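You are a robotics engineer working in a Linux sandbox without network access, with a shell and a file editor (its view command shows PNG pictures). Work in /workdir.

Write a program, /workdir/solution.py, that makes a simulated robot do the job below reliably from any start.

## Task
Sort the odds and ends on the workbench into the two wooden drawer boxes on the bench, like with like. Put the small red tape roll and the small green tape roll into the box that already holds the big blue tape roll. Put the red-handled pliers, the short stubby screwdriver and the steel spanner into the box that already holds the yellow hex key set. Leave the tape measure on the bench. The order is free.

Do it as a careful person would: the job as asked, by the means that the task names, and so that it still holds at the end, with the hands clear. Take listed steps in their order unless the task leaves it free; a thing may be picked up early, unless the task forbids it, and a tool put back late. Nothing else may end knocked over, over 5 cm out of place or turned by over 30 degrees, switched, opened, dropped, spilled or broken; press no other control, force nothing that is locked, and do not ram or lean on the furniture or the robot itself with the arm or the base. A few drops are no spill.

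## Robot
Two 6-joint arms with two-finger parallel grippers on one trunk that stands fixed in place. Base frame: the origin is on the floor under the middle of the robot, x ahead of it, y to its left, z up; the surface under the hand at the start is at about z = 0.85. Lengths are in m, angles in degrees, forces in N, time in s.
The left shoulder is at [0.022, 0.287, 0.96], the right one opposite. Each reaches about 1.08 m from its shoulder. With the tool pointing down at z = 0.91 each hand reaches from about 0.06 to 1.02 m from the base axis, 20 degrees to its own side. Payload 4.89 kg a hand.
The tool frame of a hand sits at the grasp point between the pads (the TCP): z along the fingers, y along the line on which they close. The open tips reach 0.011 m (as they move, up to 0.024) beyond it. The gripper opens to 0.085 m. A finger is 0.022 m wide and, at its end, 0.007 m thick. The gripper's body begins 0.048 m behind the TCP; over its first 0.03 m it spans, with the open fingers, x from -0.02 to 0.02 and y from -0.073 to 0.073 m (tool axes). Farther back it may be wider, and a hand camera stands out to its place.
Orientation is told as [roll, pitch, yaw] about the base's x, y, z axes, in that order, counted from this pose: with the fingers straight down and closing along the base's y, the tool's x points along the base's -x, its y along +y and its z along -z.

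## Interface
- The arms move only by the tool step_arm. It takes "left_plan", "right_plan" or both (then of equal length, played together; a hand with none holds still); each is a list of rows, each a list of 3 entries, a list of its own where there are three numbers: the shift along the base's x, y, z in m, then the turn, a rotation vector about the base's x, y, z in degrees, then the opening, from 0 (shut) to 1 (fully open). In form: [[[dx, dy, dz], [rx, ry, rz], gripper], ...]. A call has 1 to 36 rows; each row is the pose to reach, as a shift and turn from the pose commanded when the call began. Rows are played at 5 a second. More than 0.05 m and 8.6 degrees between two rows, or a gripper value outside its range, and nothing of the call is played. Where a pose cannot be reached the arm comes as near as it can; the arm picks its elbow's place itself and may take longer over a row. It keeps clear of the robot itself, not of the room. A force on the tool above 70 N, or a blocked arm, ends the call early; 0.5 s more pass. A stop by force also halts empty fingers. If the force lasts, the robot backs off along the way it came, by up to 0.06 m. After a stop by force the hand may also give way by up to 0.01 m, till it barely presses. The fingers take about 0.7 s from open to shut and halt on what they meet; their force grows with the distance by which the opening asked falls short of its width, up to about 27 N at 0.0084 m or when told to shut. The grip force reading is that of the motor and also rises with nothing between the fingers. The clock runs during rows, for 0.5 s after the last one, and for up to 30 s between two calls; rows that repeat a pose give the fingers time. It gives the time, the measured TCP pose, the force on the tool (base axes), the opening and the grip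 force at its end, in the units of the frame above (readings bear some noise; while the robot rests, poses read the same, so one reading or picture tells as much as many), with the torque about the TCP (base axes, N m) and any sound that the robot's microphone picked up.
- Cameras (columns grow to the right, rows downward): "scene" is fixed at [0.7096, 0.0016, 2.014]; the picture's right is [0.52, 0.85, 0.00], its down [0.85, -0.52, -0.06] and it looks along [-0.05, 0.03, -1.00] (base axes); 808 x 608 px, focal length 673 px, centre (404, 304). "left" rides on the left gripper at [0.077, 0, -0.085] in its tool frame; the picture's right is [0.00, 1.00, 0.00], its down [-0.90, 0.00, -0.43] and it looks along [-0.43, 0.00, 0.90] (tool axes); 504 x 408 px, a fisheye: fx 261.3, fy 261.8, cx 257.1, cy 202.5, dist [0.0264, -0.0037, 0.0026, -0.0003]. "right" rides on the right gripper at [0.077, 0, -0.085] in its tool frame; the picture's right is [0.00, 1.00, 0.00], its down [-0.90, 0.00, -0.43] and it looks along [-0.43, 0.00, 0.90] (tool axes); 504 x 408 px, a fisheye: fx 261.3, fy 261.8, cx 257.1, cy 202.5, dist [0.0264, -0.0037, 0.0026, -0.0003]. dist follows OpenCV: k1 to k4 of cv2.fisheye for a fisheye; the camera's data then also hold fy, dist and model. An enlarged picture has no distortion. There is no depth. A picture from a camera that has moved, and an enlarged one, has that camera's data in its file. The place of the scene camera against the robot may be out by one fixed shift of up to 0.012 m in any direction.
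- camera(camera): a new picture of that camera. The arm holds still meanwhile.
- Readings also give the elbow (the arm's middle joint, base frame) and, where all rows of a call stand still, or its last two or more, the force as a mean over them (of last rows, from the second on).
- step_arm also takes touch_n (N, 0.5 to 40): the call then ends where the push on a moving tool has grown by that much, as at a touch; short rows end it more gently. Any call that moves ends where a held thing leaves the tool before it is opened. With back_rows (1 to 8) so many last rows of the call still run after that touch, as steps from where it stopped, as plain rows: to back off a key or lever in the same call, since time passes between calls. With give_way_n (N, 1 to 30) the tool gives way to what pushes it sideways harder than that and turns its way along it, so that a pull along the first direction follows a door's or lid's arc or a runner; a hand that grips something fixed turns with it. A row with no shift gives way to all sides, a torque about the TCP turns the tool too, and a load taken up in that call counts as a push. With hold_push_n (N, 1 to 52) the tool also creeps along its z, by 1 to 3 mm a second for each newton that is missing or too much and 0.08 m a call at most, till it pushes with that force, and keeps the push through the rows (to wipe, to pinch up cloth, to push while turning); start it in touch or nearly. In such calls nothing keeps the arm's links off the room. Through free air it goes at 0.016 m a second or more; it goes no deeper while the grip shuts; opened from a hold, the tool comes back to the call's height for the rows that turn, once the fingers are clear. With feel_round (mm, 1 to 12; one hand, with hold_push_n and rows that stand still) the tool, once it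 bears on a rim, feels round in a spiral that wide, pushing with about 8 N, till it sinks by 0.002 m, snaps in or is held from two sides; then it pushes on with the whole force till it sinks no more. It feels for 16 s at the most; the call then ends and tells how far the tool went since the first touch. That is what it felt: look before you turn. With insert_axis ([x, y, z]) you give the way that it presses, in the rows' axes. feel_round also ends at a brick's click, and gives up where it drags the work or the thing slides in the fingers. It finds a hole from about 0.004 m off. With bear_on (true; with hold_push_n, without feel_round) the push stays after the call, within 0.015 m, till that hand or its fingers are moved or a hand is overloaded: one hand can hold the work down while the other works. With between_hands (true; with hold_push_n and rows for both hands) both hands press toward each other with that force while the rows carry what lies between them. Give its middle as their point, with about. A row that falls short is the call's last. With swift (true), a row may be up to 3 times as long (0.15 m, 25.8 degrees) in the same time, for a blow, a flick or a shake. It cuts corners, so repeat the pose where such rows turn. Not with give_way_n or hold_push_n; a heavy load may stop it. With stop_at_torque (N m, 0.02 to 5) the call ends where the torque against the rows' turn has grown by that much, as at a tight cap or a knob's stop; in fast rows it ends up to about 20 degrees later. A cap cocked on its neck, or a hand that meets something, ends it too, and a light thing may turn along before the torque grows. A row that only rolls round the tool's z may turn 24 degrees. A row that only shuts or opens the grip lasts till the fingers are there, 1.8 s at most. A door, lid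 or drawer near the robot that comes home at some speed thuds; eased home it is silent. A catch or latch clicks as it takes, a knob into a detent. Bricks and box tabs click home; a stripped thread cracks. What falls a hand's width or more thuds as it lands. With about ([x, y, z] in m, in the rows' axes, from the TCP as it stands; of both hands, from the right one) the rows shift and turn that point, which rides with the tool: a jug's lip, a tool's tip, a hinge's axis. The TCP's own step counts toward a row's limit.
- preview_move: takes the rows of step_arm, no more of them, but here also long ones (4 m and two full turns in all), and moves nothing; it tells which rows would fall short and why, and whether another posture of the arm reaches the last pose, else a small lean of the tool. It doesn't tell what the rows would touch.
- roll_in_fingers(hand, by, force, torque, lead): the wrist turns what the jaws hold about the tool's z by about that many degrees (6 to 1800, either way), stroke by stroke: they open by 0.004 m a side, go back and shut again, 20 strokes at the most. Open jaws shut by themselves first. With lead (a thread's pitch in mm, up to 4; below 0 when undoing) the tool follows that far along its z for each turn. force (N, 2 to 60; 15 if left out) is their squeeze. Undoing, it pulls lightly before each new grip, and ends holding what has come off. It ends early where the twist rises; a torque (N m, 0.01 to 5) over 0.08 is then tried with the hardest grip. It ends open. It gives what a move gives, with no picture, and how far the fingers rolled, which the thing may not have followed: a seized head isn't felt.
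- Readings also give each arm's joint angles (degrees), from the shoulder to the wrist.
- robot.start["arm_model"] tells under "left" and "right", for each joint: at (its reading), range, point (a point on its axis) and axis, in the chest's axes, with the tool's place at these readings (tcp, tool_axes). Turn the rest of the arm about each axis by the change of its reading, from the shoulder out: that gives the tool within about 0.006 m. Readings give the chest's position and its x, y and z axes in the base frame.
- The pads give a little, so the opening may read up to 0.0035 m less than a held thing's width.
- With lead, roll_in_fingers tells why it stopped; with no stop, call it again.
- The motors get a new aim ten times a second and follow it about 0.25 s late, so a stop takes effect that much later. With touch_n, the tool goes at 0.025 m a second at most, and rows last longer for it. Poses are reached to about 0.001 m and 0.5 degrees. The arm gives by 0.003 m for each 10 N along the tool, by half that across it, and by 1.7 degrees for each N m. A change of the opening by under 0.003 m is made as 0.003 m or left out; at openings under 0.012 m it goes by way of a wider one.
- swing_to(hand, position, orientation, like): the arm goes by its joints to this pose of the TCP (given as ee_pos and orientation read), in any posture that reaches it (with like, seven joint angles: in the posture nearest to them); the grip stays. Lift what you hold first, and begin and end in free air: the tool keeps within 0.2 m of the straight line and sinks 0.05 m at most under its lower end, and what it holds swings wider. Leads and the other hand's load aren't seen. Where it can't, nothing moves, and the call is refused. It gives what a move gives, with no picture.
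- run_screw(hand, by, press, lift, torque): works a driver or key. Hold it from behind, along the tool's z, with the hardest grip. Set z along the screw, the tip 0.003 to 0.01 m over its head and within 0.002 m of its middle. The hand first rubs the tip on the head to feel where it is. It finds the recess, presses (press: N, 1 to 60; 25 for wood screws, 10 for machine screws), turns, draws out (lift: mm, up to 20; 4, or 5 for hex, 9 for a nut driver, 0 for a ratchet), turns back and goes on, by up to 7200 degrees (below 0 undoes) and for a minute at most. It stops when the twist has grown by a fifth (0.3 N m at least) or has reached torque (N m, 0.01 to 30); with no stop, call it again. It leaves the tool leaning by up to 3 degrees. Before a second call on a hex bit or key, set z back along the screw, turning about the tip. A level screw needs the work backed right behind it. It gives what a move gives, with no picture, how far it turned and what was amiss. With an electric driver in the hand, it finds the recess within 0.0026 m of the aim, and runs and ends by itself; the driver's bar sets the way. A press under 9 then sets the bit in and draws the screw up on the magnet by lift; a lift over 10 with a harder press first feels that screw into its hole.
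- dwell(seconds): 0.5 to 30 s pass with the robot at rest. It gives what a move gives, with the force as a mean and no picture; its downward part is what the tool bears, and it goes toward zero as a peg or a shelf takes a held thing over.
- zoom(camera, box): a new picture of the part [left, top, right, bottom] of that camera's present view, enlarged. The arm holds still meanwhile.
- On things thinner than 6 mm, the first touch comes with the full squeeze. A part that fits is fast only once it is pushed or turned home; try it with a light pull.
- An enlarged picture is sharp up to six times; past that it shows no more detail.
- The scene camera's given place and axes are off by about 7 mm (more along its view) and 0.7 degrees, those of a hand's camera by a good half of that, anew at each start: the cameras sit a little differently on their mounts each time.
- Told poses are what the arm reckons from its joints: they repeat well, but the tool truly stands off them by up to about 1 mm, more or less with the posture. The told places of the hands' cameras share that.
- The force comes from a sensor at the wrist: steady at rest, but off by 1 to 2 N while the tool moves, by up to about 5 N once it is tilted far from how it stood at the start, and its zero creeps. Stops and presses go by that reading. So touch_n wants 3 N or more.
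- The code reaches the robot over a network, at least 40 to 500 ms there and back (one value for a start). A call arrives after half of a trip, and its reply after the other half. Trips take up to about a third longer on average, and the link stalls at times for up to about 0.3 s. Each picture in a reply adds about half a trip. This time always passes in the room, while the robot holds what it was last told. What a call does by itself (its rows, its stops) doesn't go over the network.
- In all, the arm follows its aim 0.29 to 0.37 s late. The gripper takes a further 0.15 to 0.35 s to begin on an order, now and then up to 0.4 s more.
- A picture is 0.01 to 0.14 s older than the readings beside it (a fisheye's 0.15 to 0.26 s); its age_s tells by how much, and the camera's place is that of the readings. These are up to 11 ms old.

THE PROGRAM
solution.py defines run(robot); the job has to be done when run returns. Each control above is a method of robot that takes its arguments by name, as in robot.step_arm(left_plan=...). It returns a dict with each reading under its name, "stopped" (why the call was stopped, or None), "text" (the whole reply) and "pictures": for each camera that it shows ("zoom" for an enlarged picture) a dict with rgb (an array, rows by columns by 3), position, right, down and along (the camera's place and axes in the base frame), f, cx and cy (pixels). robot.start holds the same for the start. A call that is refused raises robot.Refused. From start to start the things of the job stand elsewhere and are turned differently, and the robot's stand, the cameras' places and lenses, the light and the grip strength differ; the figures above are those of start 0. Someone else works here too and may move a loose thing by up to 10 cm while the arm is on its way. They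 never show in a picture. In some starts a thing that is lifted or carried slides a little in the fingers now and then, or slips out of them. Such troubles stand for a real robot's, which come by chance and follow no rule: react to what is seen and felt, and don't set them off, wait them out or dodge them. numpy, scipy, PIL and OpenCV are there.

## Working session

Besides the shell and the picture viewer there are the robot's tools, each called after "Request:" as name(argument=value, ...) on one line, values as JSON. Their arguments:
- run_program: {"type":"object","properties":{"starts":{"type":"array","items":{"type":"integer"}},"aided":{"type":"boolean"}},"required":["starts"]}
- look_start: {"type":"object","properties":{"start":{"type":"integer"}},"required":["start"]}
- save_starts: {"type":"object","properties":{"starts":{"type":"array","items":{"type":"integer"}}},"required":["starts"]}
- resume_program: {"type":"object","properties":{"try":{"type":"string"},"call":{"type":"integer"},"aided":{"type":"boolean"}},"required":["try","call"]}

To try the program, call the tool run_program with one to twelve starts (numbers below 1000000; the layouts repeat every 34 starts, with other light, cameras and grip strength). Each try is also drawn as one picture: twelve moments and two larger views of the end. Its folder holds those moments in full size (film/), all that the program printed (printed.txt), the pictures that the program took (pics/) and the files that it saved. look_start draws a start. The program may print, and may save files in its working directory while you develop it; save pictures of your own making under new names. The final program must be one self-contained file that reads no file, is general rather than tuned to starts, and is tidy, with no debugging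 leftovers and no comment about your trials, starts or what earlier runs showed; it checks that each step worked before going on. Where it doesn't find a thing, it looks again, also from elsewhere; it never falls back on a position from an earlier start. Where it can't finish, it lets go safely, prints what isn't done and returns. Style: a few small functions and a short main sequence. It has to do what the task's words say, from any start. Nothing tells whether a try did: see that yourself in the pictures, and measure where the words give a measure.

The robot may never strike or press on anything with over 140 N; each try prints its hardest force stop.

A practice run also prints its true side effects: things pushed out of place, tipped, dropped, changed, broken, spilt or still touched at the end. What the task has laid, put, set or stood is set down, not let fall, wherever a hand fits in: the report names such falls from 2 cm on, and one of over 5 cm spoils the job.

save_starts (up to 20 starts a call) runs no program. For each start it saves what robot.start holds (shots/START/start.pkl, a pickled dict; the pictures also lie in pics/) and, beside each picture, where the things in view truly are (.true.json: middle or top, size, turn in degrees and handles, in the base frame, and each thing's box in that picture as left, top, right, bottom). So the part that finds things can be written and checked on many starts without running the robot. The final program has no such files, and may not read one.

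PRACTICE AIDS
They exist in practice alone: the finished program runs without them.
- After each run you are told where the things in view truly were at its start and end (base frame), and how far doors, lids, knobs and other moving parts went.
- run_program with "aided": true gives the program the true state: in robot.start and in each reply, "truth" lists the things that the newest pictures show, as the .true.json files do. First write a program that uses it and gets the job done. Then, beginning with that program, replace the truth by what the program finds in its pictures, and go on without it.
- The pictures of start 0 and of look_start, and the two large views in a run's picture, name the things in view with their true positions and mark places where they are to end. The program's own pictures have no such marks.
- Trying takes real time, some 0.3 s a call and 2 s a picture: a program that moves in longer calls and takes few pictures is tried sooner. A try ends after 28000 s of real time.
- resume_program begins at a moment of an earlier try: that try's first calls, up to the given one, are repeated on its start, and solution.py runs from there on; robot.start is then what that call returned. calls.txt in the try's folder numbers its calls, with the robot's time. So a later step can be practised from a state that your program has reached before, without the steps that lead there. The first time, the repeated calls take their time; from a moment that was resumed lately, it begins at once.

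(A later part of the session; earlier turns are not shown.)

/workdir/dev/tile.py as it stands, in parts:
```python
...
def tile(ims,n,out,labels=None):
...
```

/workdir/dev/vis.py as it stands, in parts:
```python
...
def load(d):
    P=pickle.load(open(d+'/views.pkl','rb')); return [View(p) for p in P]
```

```bash
cd /workdir && cat dev/arm.py dev/aided.py && cat dev/vis.py && sed -n 60,260p runs/006_start0/log.txt | cut -c1-260
```

```text
class Arm:
    def __init__(self, robot, side):
        self.robot, self.side, self.opening = robot, side, OPEN
        self.read(robot.start)

    def read(self, reply):
        self.pose = np.r_[reply[self.side + "_ee_pos"], reply[self.side + "_orientation"]]
        self.width = reply[self.side + "_width"]
        self.reply = reply

    def play(self, path, **options):
        turns = (turn(path) * turn(self.pose).inv()).as_rotvec(degrees=True)
        rows = [[list(p[:3] - self.pose[:3]), list(t), self.opening / OPEN] for p, t in zip(path, turns)]
        reply = self.robot.step_arm(**{self.side + "_plan": rows}, **options)
        self.read(reply)
        log(self.side, 'play', len(rows), options, 'at', self.pose.round(4), 'err', (self.pose - path[-1]).round(4), 'w', self.width, 'F', reply[self.side + '_ft_force'], 'M', reply[self.side + '_moment'], 't', reply['time'], reply['stopped'], [k for k in reply if 'sound' in k or 'hear' in k or 'microphone' in k])
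        return reply["stopped"]

    def move(self, *stops, pace=0.04, **options):
        path, last = [], self.pose
        for stop in np.array(stops, float):
            rows = np.ceil(max(np.linalg.norm(stop[:3] - last[:3]) / pace, abs(stop[3:] - last[3:]).sum() / 7.5))
            path += list(np.linspace(last, stop, int(rows) + 1)[1:])
            last = stop
        path += [last] * (1 if options else 2)
        for first in range(0, len(path), 22):
            stopped = self.play(np.array(path[first:first + 22]), **options)
            if stopped:
                return stopped

    def grip(self, opening):
        self.opening = min(opening, OPEN)
        self.play(np.array([self.pose] * 3))

import pickle
np.set_printoptions(precision=4, suppress=True, linewidth=250)
LOG = open('log.txt', 'w')
def log(*a): print(*a, file=LOG, flush=True)
SHOTS = []
def look(arm, tag):
    r = arm.robot.zoom(camera=arm.side, box=[132, 50, 382, 300]); p = r['pictures']['zoom']
    p.update(hand=arm.side, pose=arm.pose.copy(), tag=tag, truth=r['truth'], width=arm.width); SHOTS.append(p)
    return r['truth']

def update(world, things):
    for t in things:
        c = t['centre']; n = t['name']; z = 0.85 if t['foot_top_z'][0] < 0.853 else 0.856
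        new = np.array([c[0], c[1], z, t['yaw']])
        if n == 'insulating tape':
            known = [k for k in ('red tape', 'green tape') if k in world]
            near = [k for k in known if np.hypot(*(world[k][:2] - c[:2])) < 0.02]
            if near: n = near[0]
            elif len(known) < 2: n = ('red tape', 'green tape')[len(known)]
            else: n = min(known, key=lambda k: np.hypot(*(world[k][:2] - c[:2])) - (0.3 if k == CUR[0] else 0))
        elif n == 'drawer box':
            n = 'tape box' if t['size'][0] > 0.21 else 'tool box'; new[2:] = 0.85, t['yaw'] + 90
        elif n == 'pliers': new[:2] += spin([0, 0.0075], t['yaw'])
        elif n == 'stubby screwdriver': n = 'screwdriver'
        elif n not in ('spanner', 'tape measure'): continue
        if n in world and np.hypot(*(world[n][:2] - new[:2])) > 0.003: log('   MOVED', n, world[n], new, t['tilt'], t['foot_top_z'])
        world[n] = new
    b = world.get('tape box')
    if b is not None:
        world['blue tape'] = np.array([b[0] + 0.08, b[1], 0.856, 0]); world['hex keys'] = np.array([b[0] + 0.102, b[1] - 0.216, 0.856, -90]); world['cabinet'] = np.array([b[0] + 0.264, b[1] - 0.84, 0.85, 0])
CUR = [None]
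def tr(things, name):
    key = {'screwdriver': 'stubby screwdriver', 'red tape': 'insulating tape', 'green tape': 'insulating tape'}.get(name, name)
    return [(t['centre'], t['yaw'], t['tilt'], t['foot_top_z']) for t in things if t['name'] == key]

def survey(arms, world):
    for side, other in (('right', 'left'), ('left', 'right')):
        arms[other].move(PARK[other])
        for pose in SURVEY[side]:
            arms[side].move(pose); update(world, look(arms[side], 'survey'))

def travel(arm, world, name, goal, load=np.zeros((0, 4))):
    price, stops = route(arm.side, world, name, arm.pose, goal, np.r_[load, hand_balls(arm.width)])
    log('route', price)
    return arm.move(*stops, pace=0.03 if len(load) else 0.04)

def transfer(arms, world, name):
    job = JOBS[name]; CUR[0] = name
    for _ in range(3):
        side, grasp, in_box = plan(world, name); arm = arms[side]; other = 'left' if side == 'right' else 'right'
        log('=====', name, side, grasp, in_box)
        if abs(arms[other].pose - PARK[other]).max() > 1: travel(arms[other], world, None, PARK[other])
        hover = approach(grasp)[0, -1]
        travel(arm, world, None, hover)
        old = world[name]; update(world, look(arm, 'hover ' + name))
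        if np.hypot(*(old - world[name])[:2]) < 0.003: break
    arm.grip(pick_width(name))
    up = turn(grasp).apply([0, 0, 1]); up = np.r_[up / up[2], 0, 0, 0]
    st = arm.move(grasp + 0.008 * up, pace=0.02, touch_n=5)
    log('   truth low', tr(look(arm, 'low ' + name), name))
    st = st or arm.move(grasp - 0.006 * up, pace=0.001, touch_n=3.5)
    log('touch at', arm.pose - grasp, st)
    arm.move(grasp + up * (job.raised + tip_reach(job.width) - tip_reach(pick_width(name))))
    arm.grip(0); grasp = arm.pose.copy(); held = arm.width
    log('   truth gripped', tr(look(arm, 'gripped ' + name), name), 'width', held)
    load = load_balls(world, name, grasp)
    place, price = plan_place(side, world, name, grasp, in_box)
    log('place', place, price)
    st = arm.move(hover, pace=0.015) or travel(arm, world, name, approach(place)[0, -1], load)
    log('   truth carried', tr(look(arm, 'carried ' + name), name), 'expected', landing(world, name, grasp, arm.pose, 0), 'width', arm.width)
    if st or arm.width < 0.005:
        log('LOST', name, arm.reply['text']); arm.grip(OPEN); arm.move(np.r_[arm.pose[:2], max(CARRY, arm.pose[2]), arm.pose[3:]]); look(arm, 'lost ' + name)
        travel(arm, world, None, PARK[side]); survey(arms, world); return False
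    up = turn(place).apply([0, 0, 1]); up = np.r_[up / up[2], 0, 0, 0]
    st = arm.move(place + 0.012 * up, pace=0.02, touch_n=5) or arm.move(place - 0.012 * up, pace=0.002, touch_n=4)
    log('touch at', arm.pose - place, st)
    log('   truth down', tr(look(arm, 'down ' + name), name))
    arm.grip(held + 0.009)
    world[name] = landing(world, name, grasp, arm.pose, FLOOR if in_box else BENCH)
    arm.move(approach(place)[0, -1], pace=0.015); arm.grip(OPEN)
    T = look(arm, 'placed ' + name); log('   truth placed', tr(T, name), world[name]); update(world, T)
    return in_box

def run(robot):
    arms = {s: Arm(robot, s) for s in SHOULDER}; world = {}
    update(world, robot.start['truth'])
    try:
        survey(arms, world)
        for name in JOBS:
            for _ in range(3):
                if transfer(arms, world, name): break
        for side in arms: travel(arms[side], world, None, PARK[side])
        for side, pose in (('right', (.64, .05, 1.1, 0, -8, 0)), ('left', SURVEY['left'][1]), ('left', SURVEY['left'][2])):
            arms[side].move(pose); look(arms[side], 'end'); arms[side].move(PARK[side])
    finally:
        pickle.dump(SHOTS, open('views.pkl', 'wb'))
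import numpy as np, cv2, pickle, itertools, glob
from scipy.spatial.transform import Rotation as Rot
from scipy.optimize import least_squares
BENCH=0.85
class View:
    def __init__(s,p):
        s.rgb=p['rgb']; s.told=np.array([p['right'],p['down'],p['along']]).T; s.at=np.array(p['position'])
        s.K=np.array([[p['f'],0,p['cx']],[0,p['f'],p['cy']],[0,0,1]]); s.mount=np.zeros(6); s.p=p
        v,u=np.indices(s.rgb.shape[:2]); r,d=(u-p['cx'])/p['f'],(v-p['cy'])/p['f']
        s.clear=((d<0.14)|(np.abs(r)<0.27)&(d<0.7)).astype('f4')
    def H(s,z,mount=None):
        m=s.mount if mount is None else mount
        axes=s.told@Rot.from_rotvec(m[3:]).as_matrix(); pos=s.at+s.told@m[:3]
        K=s.K.copy(); K[:2,2]-=0.5
        return K@axes.T@np.c_[np.eye(3)[:,:2],[0,0,z]-pos]
    def top(s,z,area,step=0.001):
        x0,y0,x1,y1=area; size=(round((x1-x0)/step),round((y1-y0)/step))
        M=s.H(z)@np.array([[step,0,x0],[0,step,y0],[0,0,1]])
        fl=cv2.INTER_LINEAR|cv2.WARP_INVERSE_MAP
        return cv2.warpPerspective(s.rgb,M,size,flags=fl,borderMode=cv2.BORDER_REPLICATE),cv2.warpPerspective(s.clear,M,size,flags=fl)>0.99
AREA=(0.38,-0.72,1.08,0.5)
def apply(H,P): 
    q=np.c_[P,np.ones(len(P))]@H.T; return q[:,:2]/q[:,2:]
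def calibrate(views,verbose=False):
    mount=np.zeros(6)
    for it in range(2):
        tops=[v.top(BENCH,AREA) for v in views]; pairs=[]
        G=[cv2.cvtColor(t[0],cv2.COLOR_RGB2GRAY) for t in tops]
        for i,j in itertools.combinations(range(len(views)),2):
            both=cv2.erode((tops[i][1]&tops[j][1]).astype('u1'),np.ones((21,21)))
            if both.sum()<5000: continue
            p=cv2.goodFeaturesToTrack(G[i],60,0.05,12,mask=both)
            if p is None: continue
            q,ok,_=cv2.calcOpticalFlowPyrLK(G[i],G[j],p,None,winSize=(17,17),maxLevel=2)
            ok=ok.ravel()>0
            pairs.append([(views[k],apply(views[k].H(BENCH),w[ok,0]*0.001+AREA[:2])) for k,w in ((i,p),(j,q))])
        def res(m):
            out=[]
            for (a,p),(b,q) in pairs:
                out.append(apply(np.linalg.inv(a.H(BENCH,m)),p)-apply(np.linalg.inv(b.H(BENCH,m)),q))
            return np.r_[np.concatenate(out).ravel()*1000,m/np.repeat([0.004,0.007],3)*0.5]
        r0=res(mount)
        mount=least_squares(res,mount,loss='cauchy',f_scale=[1.5,0.5][it],x_scale=0.005).x
        for v in views: v.mount=mount
        if verbose: print(len(r0),np.median(np.abs(r0)).round(2),np.median(np.abs(res(mount))).round(2),(mount[:3]*1000).round(1),np.degrees(mount[3:]).round(2))
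    return mount
def load(d):
    P=pickle.load(open(d+'/views.pkl','rb')); return [View(p) for p in P]
   truth carried [([0.828, -0.255, 0.854], -74.0, 1, [0.848, 0.859])] expected [ 0.7405  0.1349  0.     -0.8   ] width 0.0
LOST spanner time: 139.2
left_ee_pos: [0.4001, 0.3605, 1.2504]
left_orientation: [0.2, 0.0, 0.2]
left_ft_force: [0.3, 0.9, -0.4]
left_mean force: [0.23, 0.42, -0.3]
left_moment: [-0.12, 0.06, -0.01]
left_width: 0.0852
left_grasp_force: 0.1
left_joint angles: [-12.8, -20.7, 0.0, 90.6, 70.0, 90.1, -12.6]
left_elbow: [-0.085, 0.3801, 1.3581]
right_ee_pos: [0.7222, 0.1234, 0.9948]
right_orientation: [25.2, 2.1, -0.4]
right_ft_force: [0.4, 0.6, -0.3]
right_mean force: [0.54, 1.07, -0.12]
right_moment: [-0.07, 0.01, 0.07]
right_width: 0.0
right_grasp_force: 21.2
right_joint angles: [23.7, 45.6, 0.0, 53.1, 107.8, 66.3, 26.5]
right_elbow: [0.335, -0.2919, 1.2569]
right joints allow a turn about the tool's z of: [140.0, -200.0]
chest position: [-0.0001, 0.0003, 0.96]
chest axes: [[1.0, 0.0, 0.0], [0.0, 1.0, 0.0], [0.0, 0.0, 1.0]]
right play 3 {} at [ 0.7221  0.1235  0.9947 25.2     2.     -0.4   ] err [-0.0001  0.0001 -0.0001  0.     -0.1     0.    ] w 0.0852 F [0.4, 1.0, -0.3] M [-0.12, 0.01, 0.08] t 142.0 None []
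right play 3 {} at [ 0.7221  0.1236  0.9948 25.2     2.     -0.4   ] err [ 0.      0.0001 -0.0002  0.      0.      0.    ] w 0.0852 F [0.3, 1.0, -0.4] M [-0.1, 0.0, 0.07] t 143.5 None []
route 0.7483825291921238
right play 21 {} at [ 0.4001 -0.5196  1.2005 -0.1     0.      0.    ] err [ 0.0001  0.0004  0.0005 -0.1     0.      0.    ] w 0.0852 F [0.1, 1.2, -0.9] M [-0.19, 0.03, 0.01] t 148.9 None []
left play 3 {} at [0.4001 0.3603 1.2504 0.2    0.     0.2   ] err [0.0001 0.0003 0.0004 0.2    0.     0.2   ] w 0.0852 F [0.3, 0.4, 0.1] M [-0.06, 0.05, 0.0] t 150.4 None []
right play 7 {} at [ 0.5402 -0.5004  1.1002 -0.1     0.      0.    ] err [ 0.0002 -0.0004  0.0002 -0.1     0.      0.    ] w 0.0852 F [-0.2, 0.2, -0.3] M [-0.05, -0.02, 0.03] t 152.7 None []
   MOVED spanner [  0.825  -0.256   0.85  -72.   ] [  0.828  -0.255   0.85  -74.   ] 1 [0.848, 0.859]
right play 8 {} at [ 0.54   -0.3     1.1001 -0.1     0.      0.    ] err [ 0.      0.      0.0001 -0.1     0.      0.    ] w 0.0852 F [0.2, -0.3, -0.6] M [0.03, 0.03, 0.0] t 155.5 None []
right play 8 {} at [ 0.5398 -0.0995  1.0997 -0.1     0.      0.    ] err [-0.0002  0.0005 -0.0003 -0.1     0.      0.    ] w 0.0852 F [0.5, 0.4, -0.5] M [-0.08, 0.07, 0.0] t 158.3 None []
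right play 6 {} at [ 0.6805 -0.0605  1.1002  0.4    -7.8     0.    ] err [ 0.0005 -0.0005  0.0002  0.4     0.2     0.    ] w 0.0852 F [-0.1, 0.3, 0.0] M [-0.05, -0.02, 0.01] t 160.8 None []
right play 6 {} at [ 0.6801 -0.2205  1.0997  0.1    -8.2     0.    ] err [ 0.0001 -0.0005 -0.0003  0.1    -0.2     0.    ] w 0.0852 F [0.1, 1.0, -0.1] M [-0.16, 0.01, 0.01] t 163.2 None []
right play 14 {} at [  0.6596  -0.2799   1.1004  -0.2      0.     -80.1   ] err [-0.0004  0.0001  0.0004 -0.2     0.     -0.1   ] w 0.0852 F [-0.2, 0.8, -0.8] M [-0.14, -0.02, 0.02] t 167.2 None []
right play 14 {} at [ 0.6804 -0.3799  1.0997  0.2    -8.3     0.1   ] err [ 0.0004  0.0001 -0.0003  0.2    -0.3     0.1   ] w 0.0852 F [-0.4, 1.0, -0.6] M [-0.15, -0.06, 0.0] t 171.2 None []
right play 14 {} at [ 0.6603 -0.3997  1.1    -0.1     0.     79.9   ] err [ 0.0003  0.0003  0.     -0.1     0.     -0.1   ] w 0.0852 F [0.6, 0.5, -0.5] M [-0.07, 0.08, 0.02] t 175.3 None []
right play 14 {} at [ 0.6794 -0.5404  1.1003  0.1    -7.8    -0.1   ] err [-0.0006 -0.0004  0.0003  0.1     0.2    -0.1   ] w 0.0852 F [-0.6, 0.5, 0.4] M [-0.07, -0.06, 0.02] t 179.3 None []
right play 10 {} at [ 0.4001 -0.5197  1.1993 -0.1     0.1     0.    ] err [ 0.0001  0.0003 -0.0007 -0.1     0.1     0.    ] w 0.0852 F [0.5, 0.5, 0.2] M [-0.08, 0.06, 0.0] t 182.5 None []
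left play 7 {} at [ 0.5194  0.2794  1.1498  0.     -0.1    -0.3   ] err [-0.0006 -0.0006 -0.0002  0.     -0.1    -0.3   ] w 0.0852 F [0.1, 0.2, -0.3] M [-0.04, 0.02, -0.02] t 184.8 None []
left play 6 {} at [ 0.6606  0.2799  1.2002 -0.2    -7.8     0.1   ] err [ 0.0006 -0.0001  0.0002 -0.2     0.2     0.1   ] w 0.0852 F [0.5, 0.6, 0.0] M [-0.09, 0.09, -0.04] t 187.2 None []
left play 7 {} at [ 0.66    0.0804  1.1997 -0.2    -8.1     0.2   ] err [ 0.      0.0004 -0.0003 -0.2    -0.1     0.2   ] w 0.0852 F [0.5, 0.5, -0.5] M [-0.07, 0.06, -0.02] t 189.8 None []
left play 7 {} at [ 0.6796 -0.0603  1.0998  0.4    -8.1    -0.2   ] err [-0.0004 -0.0003 -0.0002  0.4    -0.1    -0.2   ] w 0.0852 F [0.2, 0.5, -0.3] M [-0.06, 0.05, -0.04] t 192.4 None []
left play 14 {} at [  0.6198  -0.0497   1.1003  -0.2      0.2    -79.9   ] err [-0.0002  0.0003  0.0003 -0.2     0.2     0.1   ] w 0.0852 F [0.9, 0.5, 0.0] M [-0.05, 0.15, -0.02] t 196.4 None []
left play 13 {} at [ 0.5405 -0.1008  1.1002  0.1    -0.2     0.1   ] err [ 0.0005 -0.0008  0.0002  0.1    -0.2     0.1   ] w 0.0852 F [0.7, 0.4, -0.1] M [-0.05, 0.12, -0.04] t 200.3 None []
left play 7 {} at [0.5395 0.0808 1.1    0.     0.2    0.    ] err [-0.0005  0.0008  0.      0.      0.2     0.    ] w 0.0852 F [0.1, 0.4, -0.5] M [-0.07, 0.03, -0.02] t 202.9 None []
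===== spanner right [  0.8153  -0.2323   0.878   14.       0.     -74.    ] True
route 0.5192690088191919
right play 15 {} at [  0.7874  -0.2402   0.9953  13.8      0.1    -73.8   ] err [ 0.0002  0.0002  0.0003 -0.2     0.1     0.2   ] w 0.0852 F [-0.2, 0.5, -0.6] M [-0.08, -0.06, 0.03] t 211.3 None []
< truncated lines 230-253 >
...0.7163, 0.1286, 0.9952]
right_orientation: [21.0, 2.1, 1.0]
right_ft_force: [0.1, -0.2, -0.5]
right_mean force: [0.63, 0.62, -0.55]
right_moment: [0.05, -0.01, 0.04]
right_width: 0.0
right_grasp_force: 19.4
right_joint angles: [25.2, 46.9, 0.0, 49.1, 103.1, 70.0, 25.9]
right_elbow: [0.338, -0.281, 1.25]
right joints allow a turn about the tool's z of: [150.0, -200.0]
chest position: [-0.0001, 0.0002, 0.96]
chest axes: [[1.0, 0.0, 0.0], [0.0, 1.0, 0.0], [0.0, 0.0, 1.0]]
right play 3 {} at [ 0.7163  0.1286  0.995  21.      2.1     1.    ] err [ 0.      0.     -0.0002  0.      0.      0.    ] w 0.0852 F [0.3, 0.3, -0.4] M [-0.02, 0.02, 0.05] t 237.8 None []
right play 2 {} at [ 0.7163  0.1286  0.995  21.      2.1     1.    ] err [0. 0. 0. 0. 0. 0.] w 0.0852 F [0.2, 0.0, -1.1] M [0.05, 0.01, 0.04] t 239.1 None []
route 0.7501684144243879
right play 21 {} at [ 0.4    -0.5194  1.1997  0.1    -0.1    -0.2   ] err [ 0.      0.0006 -0.0003  0.1    -0.1    -0.2   ] w 0.0852 F [0.1, 0.6, -0.1] M [-0.09, 0.03, -0.01] t 244.5 None []
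left play 11 {} at [ 0.4001  0.3595  1.2496 -0.1     0.2     0.    ] err [ 0.0001 -0.0005 -0.0004 -0.1     0.2     0.    ] w 0.0852 F [0.5, 0.1, -0.4] M [0.0, 0.09, -0.04] t 247.6 None []
right play 7 {} at [ 0.5405 -0.501   1.1003  0.      0.3     0.3   ] err [ 0.0005 -0.001   0.0003  0.      0.3     0.3   ] w 0.0852 F [0.8, 0.3, -0.5] M [-0.07, 0.12, 0.01] t 249.8 None []
   MOVED spanner [  0.828  -0.255   0.85  -74.   ] [  0.831  -0.255   0.85  -75.   ] 1 [0.848, 0.859]
right play 8 {} at [ 0.5395 -0.2997  1.1001  0.1     0.1    -0.3   ] err [-0.0005  0.0003  0.0001  0.1     0.1    -0.3   ] w 0.0852 F [0.2, 0.3, -0.7] M [-0.07, 0.03, 0.01] t 252.7 None []
right play 7 {} at [ 0.5406 -0.0995  1.1     0.     -0.3     0.1   ] err [ 0.0006  0.0005  0.      0.     -0.3     0.1   ] w 0.0852 F [0.3, 0.2, -0.5] M [-0.04, 0.03, 0.01] t 255.3 None []
right play 6 {} at [ 0.6797 -0.0601  1.1    -0.3    -7.8     0.1   ] err [-0.0003 -0.0001  0.     -0.3     0.2     0.1   ] w 0.0852 F [0.5, 0.5, -0.5] M [-0.08, 0.04, 0.01] t 257.8 None []
right play 6 {} at [ 0.6799 -0.2204  1.1001  0.1    -8.1     0.1   ] err [-0.0001 -0.0004  0.0001  0.1    -0.1     0.1   ] w 0.0852 F [0.0, 0.6, -0.7] M [-0.1, -0.02, 0.02] t 260.2 None []
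right play 14 {} at [  0.6602  -0.2796   1.1001   0.1     -0.2    -80.    ] err [ 0.0002  0.0004  0.0001  0.1    -0.2     0.    ] w 0.0852 F [1.0, 0.2, -0.7] M [-0.03, 0.15, 0.0] t 264.2 None []
right play 14 {} at [ 0.68 -0.38  1.1  -0.1  -7.7  -0.1 ] err [ 0.   0.   0.  -0.1  0.3 -0.1] w 0.0852 F [0.1, 0.0, -0.6] M [-0.02, -0.01, 0.02] t 268.3 None []
right play 14 {} at [ 0.6604 -0.4005  1.0997  0.2    -0.4    79.9   ] err [ 0.0004 -0.0005 -0.0003  0.2    -0.4    -0.1   ] w 0.0852 F [0.1, 0.3, -0.9] M [-0.06, 0.03, 0.01] t 272.3 None []
right play 14 {} at [ 0.6793 -0.5396  1.0999  0.     -7.8    -0.1   ] err [-0.0007  0.0004 -0.0001  0.      0.2    -0.1   ] w 0.0852 F [0.2, 0.3, -0.9] M [-0.05, 0.01, 0.03] t 276.3 None []
right play 10 {} at [ 0.4004 -0.5202  1.1997 -0.1     0.1     0.    ] err [ 0.0004 -0.0002 -0.0003 -0.1     0.1     0.    ] w 0.0852 F [0.8, 0.2, -0.9] M [-0.03, 0.12, 0.02] t 279.5 None []
left play 7 {} at [ 0.5199  0.2801  1.1496  0.1    -0.1     0.    ] err [-0.0001  0.0001 -0.0004  0.1    -0.1     0.    ] w 0.0852 F [0.0, 0.4, 0.0] M [-0.07, 0.0, -0.03] t 281.8 None []
left play 6 {} at [ 0.6601  0.28    1.2003  0.1    -8.1     0.    ] err [ 0.0001  0.      0.0003  0.1    -0.1     0.    ] w 0.0852 F [0.7, 0.7, -0.5] M [-0.09, 0.1, -0.04] t 284.2 None []
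left play 8 {} at [ 0.6596  0.0802  1.1997  0.1    -8.1     0.    ] err [-0.0004  0.0002 -0.0003  0.1    -0.1     0.    ] w 0.0852 F [0.2, 0.7, -0.2] M [-0.09, 0.05, -0.04] t 287.1 None []
left play 7 {} at [ 0.6802 -0.0605  1.1001 -0.2    -7.7     0.1   ] err [ 0.0002 -0.0005  0.0001 -0.2     0.3     0.1   ] w 0.0852 F [0.5, 0.8, 0.1] M [-0.11, 0.11, -0.04] t 289.7 None []
left play 14 {} at [  0.6202  -0.0499   1.1002  -0.2      0.     -80.1   ] err [ 0.0002  0.0001  0.0002 -0.2     0.     -0.1   ] w 0.0852 F [0.8, 0.0, -0.5] M [0.01, 0.13, -0.03] t 293.7 None []
left play 13 {} at [ 0.5401 -0.0994  1.1003  0.2    -0.2    -0.2   ] err [ 0.0001  0.0006  0.0003  0.2    -0.2    -0.2   ] w 0.0852 F [1.1, 0.4, -0.5] M [-0.06, 0.16, -0.03] t 297.5 None []
left play 7 {} at [ 0.5396  0.0801  1.0997  0.1    -0.2     0.2   ] err [-0.0004  0.0001 -0.0003  0.1    -0.2     0.2   ] w 0.0852 F [0.5, 0.2, -0.3] M [-0.03, 0.06, -0.04] t 300.1 None []
===== spanner right [  0.818   -0.2311   0.8793  14.      -8.     -75.    ] True
route 0.5278997833984147
right play 16 {} at [  0.7852  -0.2226   0.9956  13.8     -8.3    -74.9   ] err [-0.0005  0.0004  0.0006 -0.2    -0.3     0.1   ] w 0.0852 F [-0.2, -0.8, -1.1] M [0.08, -0.08, 0.07] t 308.6 None []
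right play 3 {} at [  0.7852  -0.2227   0.9956  13.8     -8.3    -74.9   ] err [ 0.     -0.0001  0.      0.      0.      0.    ] w 0.0316 F [0.2, -0.7, -0.5] M [0.08, -0.01, 0.06] t 311.2 None []
right play 7 {'touch_n': 5} at [  0.8159  -0.231    0.8871  14.2     -7.9    -75.    ] err [ 0.0001 -0.0004 -0.0002  0.2     0.1     0.    ] w 0.0316 F [0.0, 0.4, -0.6] M [-0.07, -0.04, 0.03] t 316.8 None []
   truth low [([0.831, -0.255, 0.854], -75.0, 1, [0.848, 0.859])]
right play 16 {'touch_n': 3.5} at [  0.8185  -0.2313   0.8792  14.1     -7.9    -75.    ] err [-0.0012  0.0003  0.0059  0.1     0.1     0.    ] w 0.0316 F [-0.2, -0.6, 0.4] M [0.06, -0.04, 0.06] t 320.4 stopped in row 13 (right hand): the force on the tool cha
touch at [ 0.0005 -0.0002 -0.0001  0.1     0.1     0.    ] stopped in row 13 (right hand): the force on the tool changed by as much as was asked; the commanded pose now lies on the row's line, as far along as the tool got
right play 3 {} at [  0.8173  -0.2306   0.8806  14.2     -7.9    -75.    ] err [-0.0002  0.0004 -0.0005  0.2     0.1     0.    ] w 0.0316 F [-0.1, -0.6, -0.3] M [0.07, -0.05, 0.06] t 321.9 None []
right play 3 {} at [  0.8173  -0.2305   0.8806  13.8     -8.3    -74.9   ] err [ 0.      0.0001  0.     -0.4    -0.4     0.1   ] w 0.0 F [0.1, -0.4, -1.0] M [0.03, -0.05, 0.05] t 324.0 None []
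   truth gripped [([0.834, -0.254, 0.854], -77.0, 1, [0.848, 0.859])] width 0.0
place [ 0.7164  0.1697  0.8894 20.2503 -6.8291  0.8506] 0.7863996954788213
right play 10 {} at [  0.7861  -0.2232   0.9944  14.2     -7.9    -75.    ] err [ 0.0004 -0.0002 -0.0006  0.2     0.1     0.    ] w 0.0 F [0.5, -0.1, -1.6] M [0.0, -0.02, 0.02] t 327.6 None []
route 0.4033380269257416
right play 18 {} at [ 0.6898  0.103   0.9954 20.1    -6.8     0.7   ] err [-0.0146 -0.0272  0.0004 -0.1503  0.0291 -0.1506] w 0.0 F [-0.3, 0.1, -1.9] M [0.08, -0.12, 0.03] t 331.5 None []
   truth carried [([0.834, -0.254, 0.854], -77.0, 1, [0.848, 0.859])] expected [0.716  0.1139 0.     0.6   ] width 0.0
LOST spanner time: 331.5
left_ee_pos: [0.5395, 0.08, 1.0996]
left_orientation: [0.2, -0.1, 0.3]
left_ft_force: [0.2, 0.0, -0.7]
left_moment: [-0.01, 0.03, -0.05]
left_width: 0.0852
left_grasp_force: 0.0
left_joint angles: [22.3, 11.1, 0.0, 84.0, 95.2, 90.2, 22.5]
left_elbow: [0.1331, 0.3819, 1.3769]
right_ee_pos: [0.6898, 0.103, 0.9954]
right_orientation: [20.1, -6.8, 0.7]
right_ft_force: [-0.3, 0.1, -1.9]
right_moment: [0.08, -0.12, 0.03]
right_width: 0.0
right_grasp_force: 22.1
right_joint angles: [25.7, 37.6, 0.0, 67.4, 119.7, 74.6, 25.8]
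right_elbow: [0.2912, -0.3009, 1.297]
right hand out of reach, approached as far as the arm can: row 15 (row 15: the arm would meet the other arm; short by 0.004 m and 0.0 degrees)
right joints allow a turn about the tool's z of: [150.0, -200.0]
chest position: [-0.0001, 0.0003, 0.96]
chest axes: [[1.0, 0.0001, 0.0], [-0.0001, 1.0, 0.0], [0.0, 0.0, 1.0]]
right play 3 {} at [ 0.6896  0.1029  0.9954 20.2    -6.8     0.6   ] err [-0.0002 -0.0001  0.      0.1     0.     -0.1   ] w 0.0852 F [-0.2, -0.3, -1.4] M [0.1, -0.1, 0.04] t 334.1 None []
right play 2 {} at [ 0.6896  0.1029  0.9954 20.2    -6.8     0.6   ] err [0. 0. 0. 0. 0. 0.] w 0.0852 F [-0.4, -0.3, -1.6] M [0.1, -0.12, 0.03] t 335.4 None []
route 0.7167522096233816
right play 20 {} at [ 0.3995 -0.5201  1.2    -0.1     0.1     0.3   ] err [-0.0005 -0.0001  0.     -0.1     0.1     0.3   ] w 0.0852 F [0.9, 0.0, -0.9] M [-0.01, 0.13, 0.01] t 340.6 None []
left play 11 {} at [ 0.3997  0.3594  1.2497  0.1    -0.2     0.2   ] err [-0.0003 -0.0006 -0.0003  0.1    -0.2     0.2   ] w 0.0852 F [0.5, -0.1, -0.2] M [0.03, 0.07, -0.03] t 343.7 None []
right play 7 {} at [ 0.5407 -0.5     1.1002  0.      0.1    -0.2   ] err [ 0.0007  0.      0.0002  0.      0.1    -0.2   ] w 0.0852 F [0.8, 0.5, -1.4] M [-0.09, 0.12, 0.02] t 346.0 None []
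   MOVED spanner [  0.831  -0.255   0.85  -75.   ] [  0.834  -0.254   0.85  -77.   ] 1 [0.848, 0.859]
right play 8 {} at [ 0.5396 -0.2997  1.0999  0.      0.1    -0.2   ] err [-0.0004  0.0003 -0.0001  0.      0.1    -0.2   ] w 0.0852 F [0.2, 0.0, -1.1] M [-0.01, 0.03, 0.01] t 348.8 None []
right play 7 {} at [ 0.54   -0.1001  1.1003  0.2    -0.1     0.3   ] err [ 0.     -0.0001  0.0003  0.2    -0.1     0.3   ] w 0.0852 F [0.0, -0.5, -0.6] M [0.07, -0.03, 0.02] t 351.4 None []
right play 6 {} at [ 0.6802 -0.0599  1.1     0.     -8.1     0.    ] err [ 0.0002  0.0001  0.      0.     -0.1     0.    ] w 0.0852 F [0.0, -0.2, -1.0] M [0.01, -0.05, 0.02] t 353.9 None []
right play 7 {} at [ 0.68   -0.2204  1.0996  0.     -8.1     0.    ] err [ 0.     -0.0004 -0.0004  0.     -0.1     0.    ] w 0.0852 F [0.4, 0.3, -1.4] M [-0.04, 0.01, 0.02] t 356.5 None []
right play 14 {} at [  0.6599  -0.2797   1.1002  -0.1      0.2    -79.9   ] err [-0.0001  0.0003  0.0002 -0.1     0.2     0.1   ] w 0.0852 F [0.4, -0.1, -1.0] M [0.0, 0.06, 0.02] t 360.5 None []
right play 14 {} at [ 0.6795 -0.3805  1.1002  0.1    -8.1    -0.1   ] err [-0.0005 -0.0005  0.0002  0.1    -0.1    -0.1   ] w 0.0852 F [-0.2, 1.0, -1.2] M [-0.15, -0.06, 0.02] t 364.5 None []
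right play 14 {} at [ 0.6606 -0.4     1.0995  0.      0.2    80.    ] err [ 0.0006  0.     -0.0005  0.      0.2     0.    ] w 0.0852 F [0.1, 0.2, -1.1] M [-0.05, 0.02, 0.03] t 368.6 None []
right play 14 {} at [ 0.6797 -0.5396  1.0999 -0.2    -8.3     0.2   ] err [-0.0003  0.0004 -0.0001 -0.2    -0.3     0.2   ] w 0.0852 F [0.3, 1.0, -1.0] M [-0.18, 0.02, 0.02] t 372.6 None []
right play 10 {} at [ 0.4004 -0.5198  1.1999  0.3     0.2    -0.1   ] err [ 0.0004  0.0002 -0.0001  0.3     0.2    -0.1   ] w 0.0852 F [0.6, 0.3, -0.9] M [-0.04, 0.08, 0.03] t 375.8 None []
left play 7 {} at [ 0.5203  0.2798  1.1508 -0.2     0.4    -0.2   ] err [ 0.0003 -0.0002  0.0008 -0.2     0.4    -0.2   ] w 0.0852 F [0.1, 0.3, -0.4] M [-0.03, 0.03, -0.03] t 378.1 None []
left play 6 {} at [ 0.6602  0.2802  1.1995  0.4    -8.1     0.1   ] err [ 0.0002  0.0002 -0.0005  0.4    -0.1     0.1   ] w 0.0852 F [0.6, 0.6, -0.7] M [-0.09, 0.09, -0.03] t 380.5 None []
left play 8 {} at [ 0.6596  0.08    1.1994 -0.3    -8.     -0.1   ] err [-0.0004  0.     -0.0006 -0.3     0.     -0.1   ] w 0.0852 F [0.5, 0.8, -0.2] M [-0.13, 0.08, -0.03] t 383.3 None []
left play 7 {} at [ 0.6795 -0.0599  1.1007  0.     -7.9    -0.2   ] err [-0.0005  0.0001  0.0007  0.      0.1    -0.2   ] w 0.0852 F [0.6, 0.6, -0.3] M [-0.09, 0.1, -0.03] t 385.9 None []
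left play 14 {} at [  0.6207  -0.0505   1.1      0.      -0.2    -79.7   ] err [ 0.0007 -0.0005  0.      0.     -0.2     0.3   ] w 0.0852 F [0.4, 0.1, -0.5] M [-0.02, 0.06, -0.01] t 389.9 None []
left play 13 {} at [ 0.5402 -0.0999  1.1     0.1    -0.2     0.    ] err [ 0.0002  0.0001  0.      0.1    -0.2     0.    ] w 0.0852 F [0.6, 0.5, -0.7] M [-0.06, 0.08, -0.03] t 393.8 None []
left play 7 {} at [ 0.54    0.0802  1.1001  0.1     0.3    -0.1   ] err [ 0.      0.0002  0.0001  0.1     0.3    -0.1   ] w 0.0852 F [0.6, -0.1, -0.4] M [0.01, 0.06, -0.02] t 396.4 None []
===== screwdriver right [  0.7847  -0.3968   0.8721   0.0016 -12.       9.    ] True
route 0.42973339779373027
right play 13 {} at [  0.7586  -0.401    0.9953  -0.2    -12.       8.9   ] err [-0.0003 -0.0001  0.0003 -0.2016  0.     -0.1   ] w 0.0852 F [0.1, 0.7, -1.0] M [-0.11, -0.05, 0.01] t 403.1 None []
right play 3 {} at [  0.7585  -0.4011   0.9955  -0.2    -12.1      8.9   ] err [-0.0001 -0.0001  0.0002  0.     -0.1     0.    ] w 0.0532 F [-0.1, 0.2, -0.7] M [-0.05, -0.07, 0.03] t 405.6 None []
right play 7 {'touch_n': 5} at [  0.7833  -0.397    0.8802  -0.2    -12.       8.9   ] err [ 0.0002  0.0001  0.0001 -0.2016  0.     -0.1   ] w 0.0532 F [-0.1, 0.7, -0.8] M [-0.09, -0.06, 0.03] t 411.4 None []
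   truth low [([0.809, -0.393, 0.866], 9.0, 0, [0.85, 0.883])]
right play 16 {'touch_n': 3.5} at [  0.7848  -0.3967   0.8721   0.1    -11.7      8.9   ] err [-0.0012 -0.0001  0.006   0.0984  0.3    -0.1   ] w 0.0532 F [0.1, 0.8, 0.2] M [-0.16, -0.02, 0.03] t 414.8 stopped in row 12 (right hand): the force on the tool chan
touch at [ 0.0001  0.0001 -0.      0.0984  0.3    -0.1   ] stopped in row 12 (right hand): the force on the tool changed by as much as was asked; the commanded pose now lies on the row's line, as far along as the tool got
right play 3 {} at [  0.7831  -0.397    0.8805   0.1    -12.4      8.9   ] err [ 0.0002  0.0001 -0.0004  0.0984 -0.4    -0.1   ] w 0.0532 F [-0.3, -0.1, -1.3] M [0.01, -0.13, 0.04] t 416.3 None []
right play 3 {} at [  0.7831  -0.397    0.8803   0.1    -12.4      8.9   ] err [ 0.      0.     -0.0002  0.      0.      0.    ] w 0.0356 F [-0.4, -0.1, -1.3] M [0.02, -0.1, 0.04] t 418.5 None []
   truth gripped [([0.809, -0.393, 0.867], 9.0, 1, [0.85, 0.883])] width 0.0356
place [  0.6909   0.0833   0.8882 -26.3676 -12.7279   2.6371] 3.3618578157425936
right play 10 {} at [  0.7586  -0.4009   0.9952   0.1    -11.7      9.4   ] err [-0.0003  0.      0.0002  0.0984  0.3     0.4   ] w 0.0356 F [0.6, 0.3, -2.2] M [-0.04, 0.02, 0.02] t 422.1 None []
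route 0.5526508685684803
right play 21 {} at [  0.6811  -0.061    0.9953 -18.3    -12.7      4.4   ] err [ 0.0168 -0.1974  0.0003  8.0676  0.0279  1.7629] w 0.0356 F [-0.1, -0.7, -1.6] M [0.01, -0.04, 0.04] t 425.4 None []
   truth carried [([0.708, -0.065, 0.983], 0.0, 17, [0.961, 1.004])] expected [ 0.7078 -0.0701  0.      4.5   ] width 0.0356
right play 10 {'touch_n': 5} at [  0.6811  -0.0612   0.9953 -18.3    -12.6      4.4   ] err [-0.0068 -0.1505  0.0951  8.0676  0.1279  1.7629] w 0.0356 F [-0.1, -0.5, -1.8] M [-0.02, -0.05, 0.03] t 426.9 None []
right play 22 {'touch_n': 4} at [  0.6816  -0.0606   0.9951 -18.3    -12.6      4.4   ] err [-0.0026 -0.0325  0.0283  1.9292  0.0306  0.4216] w 0.0356 F [-0.3, -0.1, -2.0] M [-0.09, -0.07, 0.02] t 428.1 None []
right play 22 {'touch_n': 4} at [  0.6816  -0.0606   0.9951 -18.3    -12.6      4.4   ] err [-0.0056 -0.0657  0.0568  3.8584  0.0612  0.8431] w 0.0356 F [0.0, -0.3, -1.9] M [-0.06, -0.03, 0.01] t 429.2 None []
```

```bash
cd /workdir && cat dev/tile.py dev/layouts.py dev/simplan.py; python3 - <<'E'
import pickle, numpy as np, cv2
P=pickle.load(open('runs/006_start0/views.pkl','rb'))
print([(i,p['tag']) for i,p in enumerate(P) if p['tag']!='survey'])
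ims=[cv2.resize(p['rgb'],(380,380),interpolation=cv2.INTER_AREA) for p in P[:16]]
M=np.vstack([np.hstack(ims[i:i+4]) for i in range(0,16,4)])
cv2.imwrite('dev/a.png',M[...,::-1])
E
```

```text
import sys,cv2,numpy as np
def tile(ims,n,out,labels=None):
    h=max(i.shape[0] for i in ims); w=max(i.shape[1] for i in ims)
    rows=(len(ims)+n-1)//n; M=np.zeros((h*rows,w*n,3),np.uint8)
    for k,im in enumerate(ims):
        if im.ndim==2: im=cv2.cvtColor(im,cv2.COLOR_GRAY2BGR)
        im=np.ascontiguousarray(im).copy()
        if labels: cv2.putText(im,str(labels[k]),(4,16),0,0.5,(0,255,255),1)
        M[k//n*h:k//n*h+im.shape[0],k%n*w:k%n*w+im.shape[1]]=im
    cv2.imwrite(out,M)
if __name__=='__main__':
    tile([cv2.imread(f) for f in sys.argv[3:]],int(sys.argv[2]),sys.argv[1],[f.split('/')[-1] for f in sys.argv[3:]])
import json,numpy as np
def world_from(things):
    W={}; tapes=[]
    for t in things:
        c=t['centre']; n=t['name']; z=0.85 if t['foot_top_z'][0]<0.853 else 0.856
        if n=='insulating tape': tapes.append([c[0],c[1],z,0])
        elif n=='drawer box': W['tape box' if t['size'][0]>0.21 else 'tool box']=np.array([c[0],c[1],0.85,t['yaw']+90])
        elif n=='pliers':
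            a=np.radians(t['yaw']); W[n]=np.array([c[0]-0.0075*np.sin(a),c[1]+0.0075*np.cos(a),z,t['yaw']])
        elif n in('spanner','tape measure'): W[n]=np.array([c[0],c[1],z,t['yaw']])
        elif n=='stubby screwdriver': W['screwdriver']=np.array([c[0],c[1],z,t['yaw']])
    b=W['tape box']
    W['blue tape']=np.array([b[0]+0.08,b[1],0.856,0]); W['hex keys']=np.array([b[0]+0.102,b[1]-0.216,0.856,-90]); W['cabinet']=np.array([b[0]+0.264,b[1]-0.84,0.85,0])
    for n,t in zip(('red tape','green tape'),tapes): W[n]=np.array(t)
    return W
def layout(i):
    T={}
    for c in ['scene','left','right']:
        for t in json.load(open(f'/workdir/shots/{i%34}/pics/000_{c}.true.json'))['things']: T[(t['name'],tuple(t['centre']))]=t
    return world_from(T.values())
import sys,time; sys.path.insert(0,'dev'); from motion import *; from layouts import layout
np.set_printoptions(precision=3,suppress=True,linewidth=200)
for i in map(int,sys.argv[1:]):
    W=layout(i); print('---',i,W['tool box'][:2])
    for name in JOBS:
        for k in range(3):
            t=time.time(); p=plan(W,name)
            if not p: print(name,'NO PLAN'); break
            side,g,inb=p; pl,c2=plan_place(side,W,name,g,inb)
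            balls=np.r_[load_balls(W,name,g),hand_balls(JOBS[name].width)]
            c3,st=route(side,W,name,approach(g)[0,-1],approach(pl)[0,-1],balls)
            ob=blocks(W,name); g1=gaps(side,approach(g)[0],hand_balls(pick_width(name)),ob)[0].min(0); g2=gaps(side,approach(pl)[0],np.r_[load_balls(W,name,g),hand_balls(JOBS[name].width+.009)],ob)[0].min(0); h=ob[:,7]>0
            W[name]=landing(W,name,g,pl,FLOOR if inb else BENCH)
            print(f'{name[:8]:8} {side[0]} {"box" if inb else "RELAY"} {g[3:].round().astype(int)} gap {g1[h].min()*1e3:.0f}/{g1[~h].min()*1e3:.0f} place {c2:.1f} {pl[3:].round().astype(int)} {((W[name]-W[JOBS[name].box])[:2]*1e3).round().astype(int)} gap {g2[h].min()*1e3:.0f}/{g2[~h].min()*1e3:.0f} route {c3:.1f} {time.time()-t:.0f}s')
            if inb: break
[(16, 'hover pliers'), (17, 'low pliers'), (18, 'gripped pliers'), (19, 'carried pliers'), (20, 'down pliers'), (21, 'placed pliers'), (22, 'hover spanner'), (23, 'low spanner'), (24, 'gripped spanner'), (25, 'carried spanner'), (26, 'lost spanner'), (43, 'hover spanner'), (44, 'low spanner'), (45, 'gripped spanner'), (46, 'carried spanner'), (47, 'lost spanner'), (64, 'hover spanner'), (65, 'low spanner'), (66, 'gripped spanner'), (67, 'carried spanner'), (68, 'lost spanner'), (85, 'hover screwdriver'), (86, 'low screwdriver'), (87, 'gripped screwdriver'), (88, 'carried screwdriver')]
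```

View /workdir/dev/a.png

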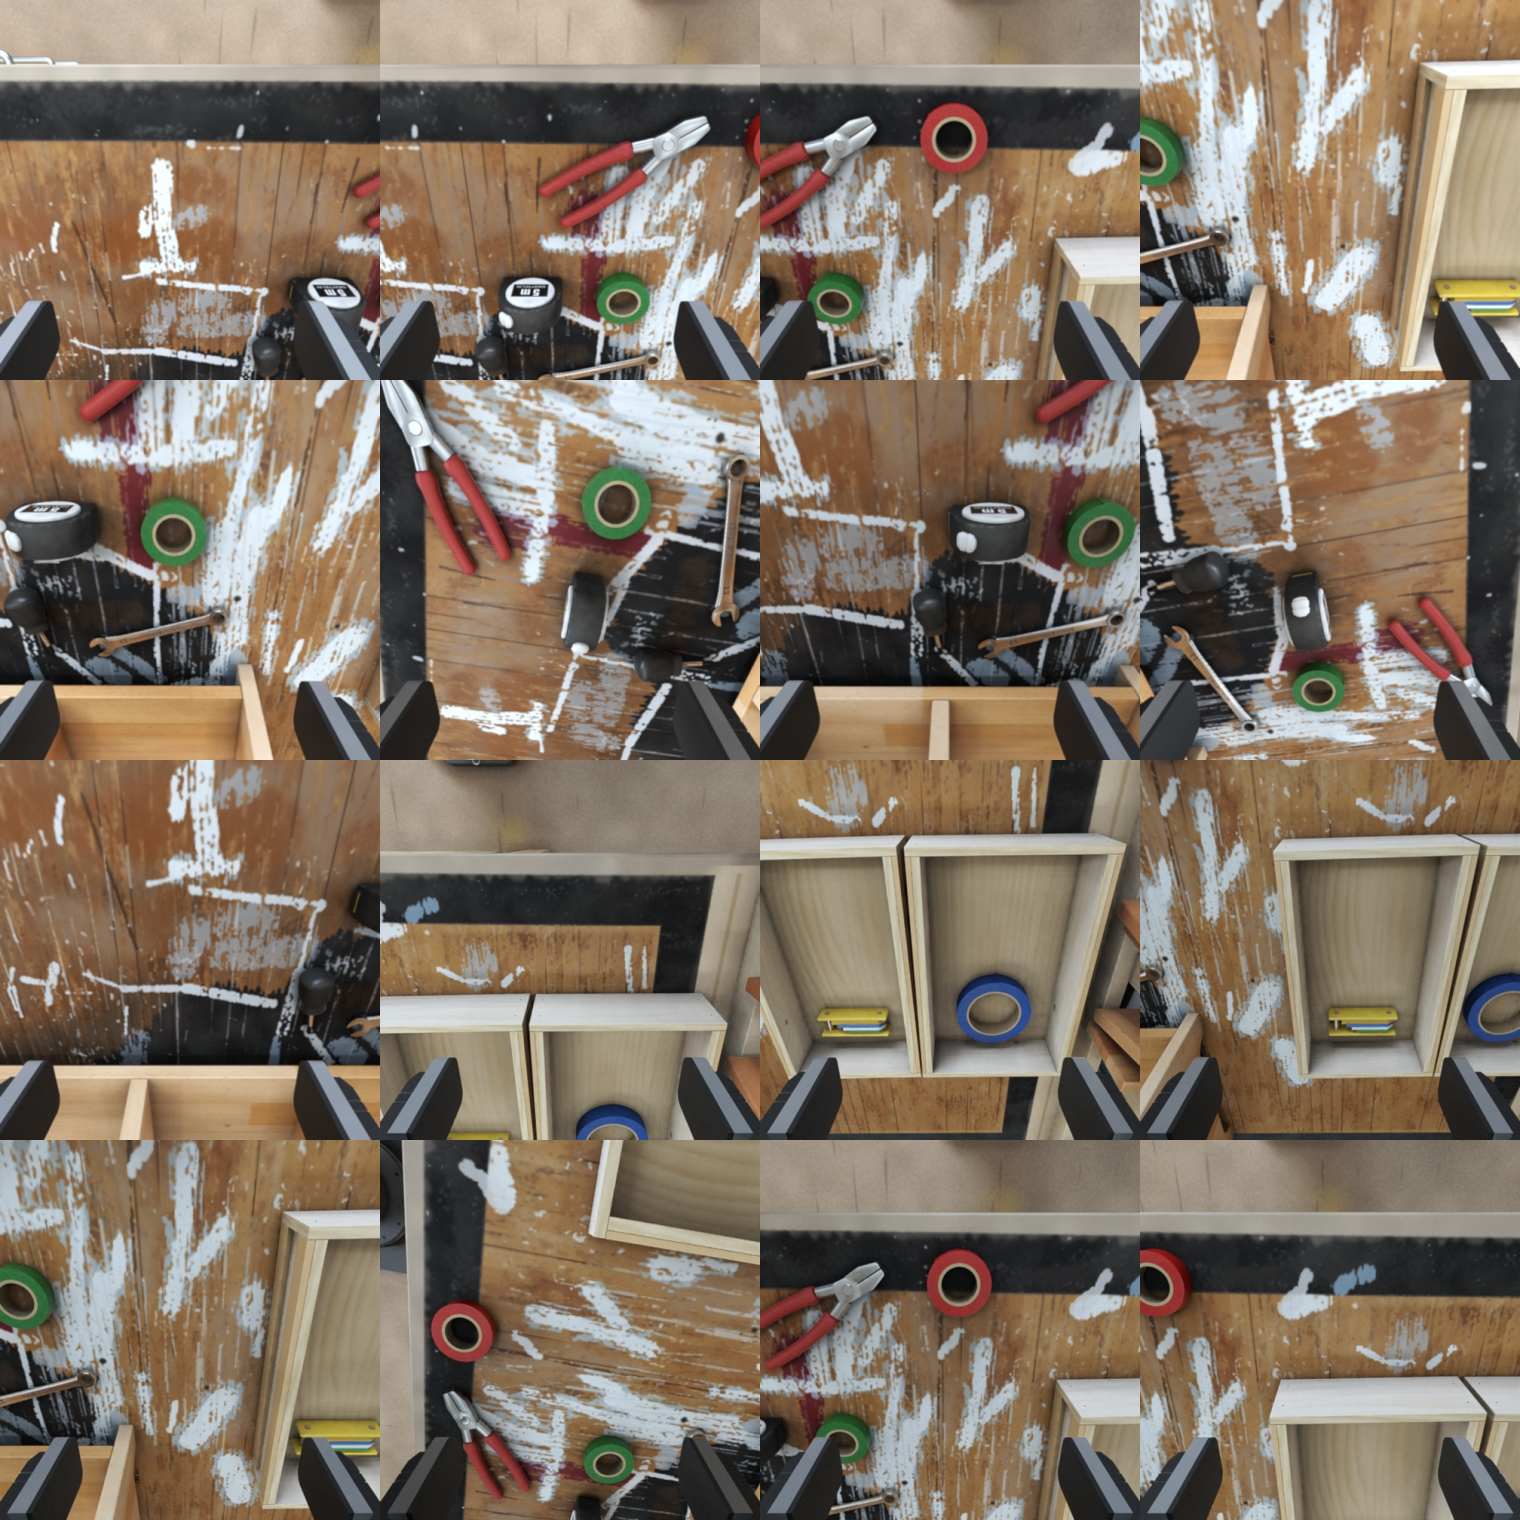

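```bash
cd /workdir && python3 - <<'E'
import pickle, numpy as np, cv2, sys
sys.path.insert(0,'dev'); from tile import tile
P=pickle.load(open('runs/006_start0/views.pkl','rb'))
ks=[16,17,18,19,20,21,22,23,24,85,86,88]
tile([cv2.resize(P[k]['rgb'],(400,400),interpolation=cv2.INTER_AREA)[...,::-1] for k in ks],4,'dev/a.png',[P[k]['tag'] for k in ks])
E
ls runs/006_start0 runs/006_start0/film | head -40; cat runs/006_start0/calls.txt | head -5
```

```text
runs/006_start0:
calls.txt
film
film.png
log.txt
pics
printed.txt
solution.py
views.pkl

runs/006_start0/film:
00_0s.png
01_24s.png
02_42s.png
03_71s.png
04_100s.png
05_127s.png
06_158s.png
07_190s.png
08_235s.png
09_298s.png
10_354s.png
11_430s.png
1 2.6 s step_arm
2 5.1 s step_arm
3 5.3 s zoom
4 7.9 s step_arm
5 8.2 s zoom
```

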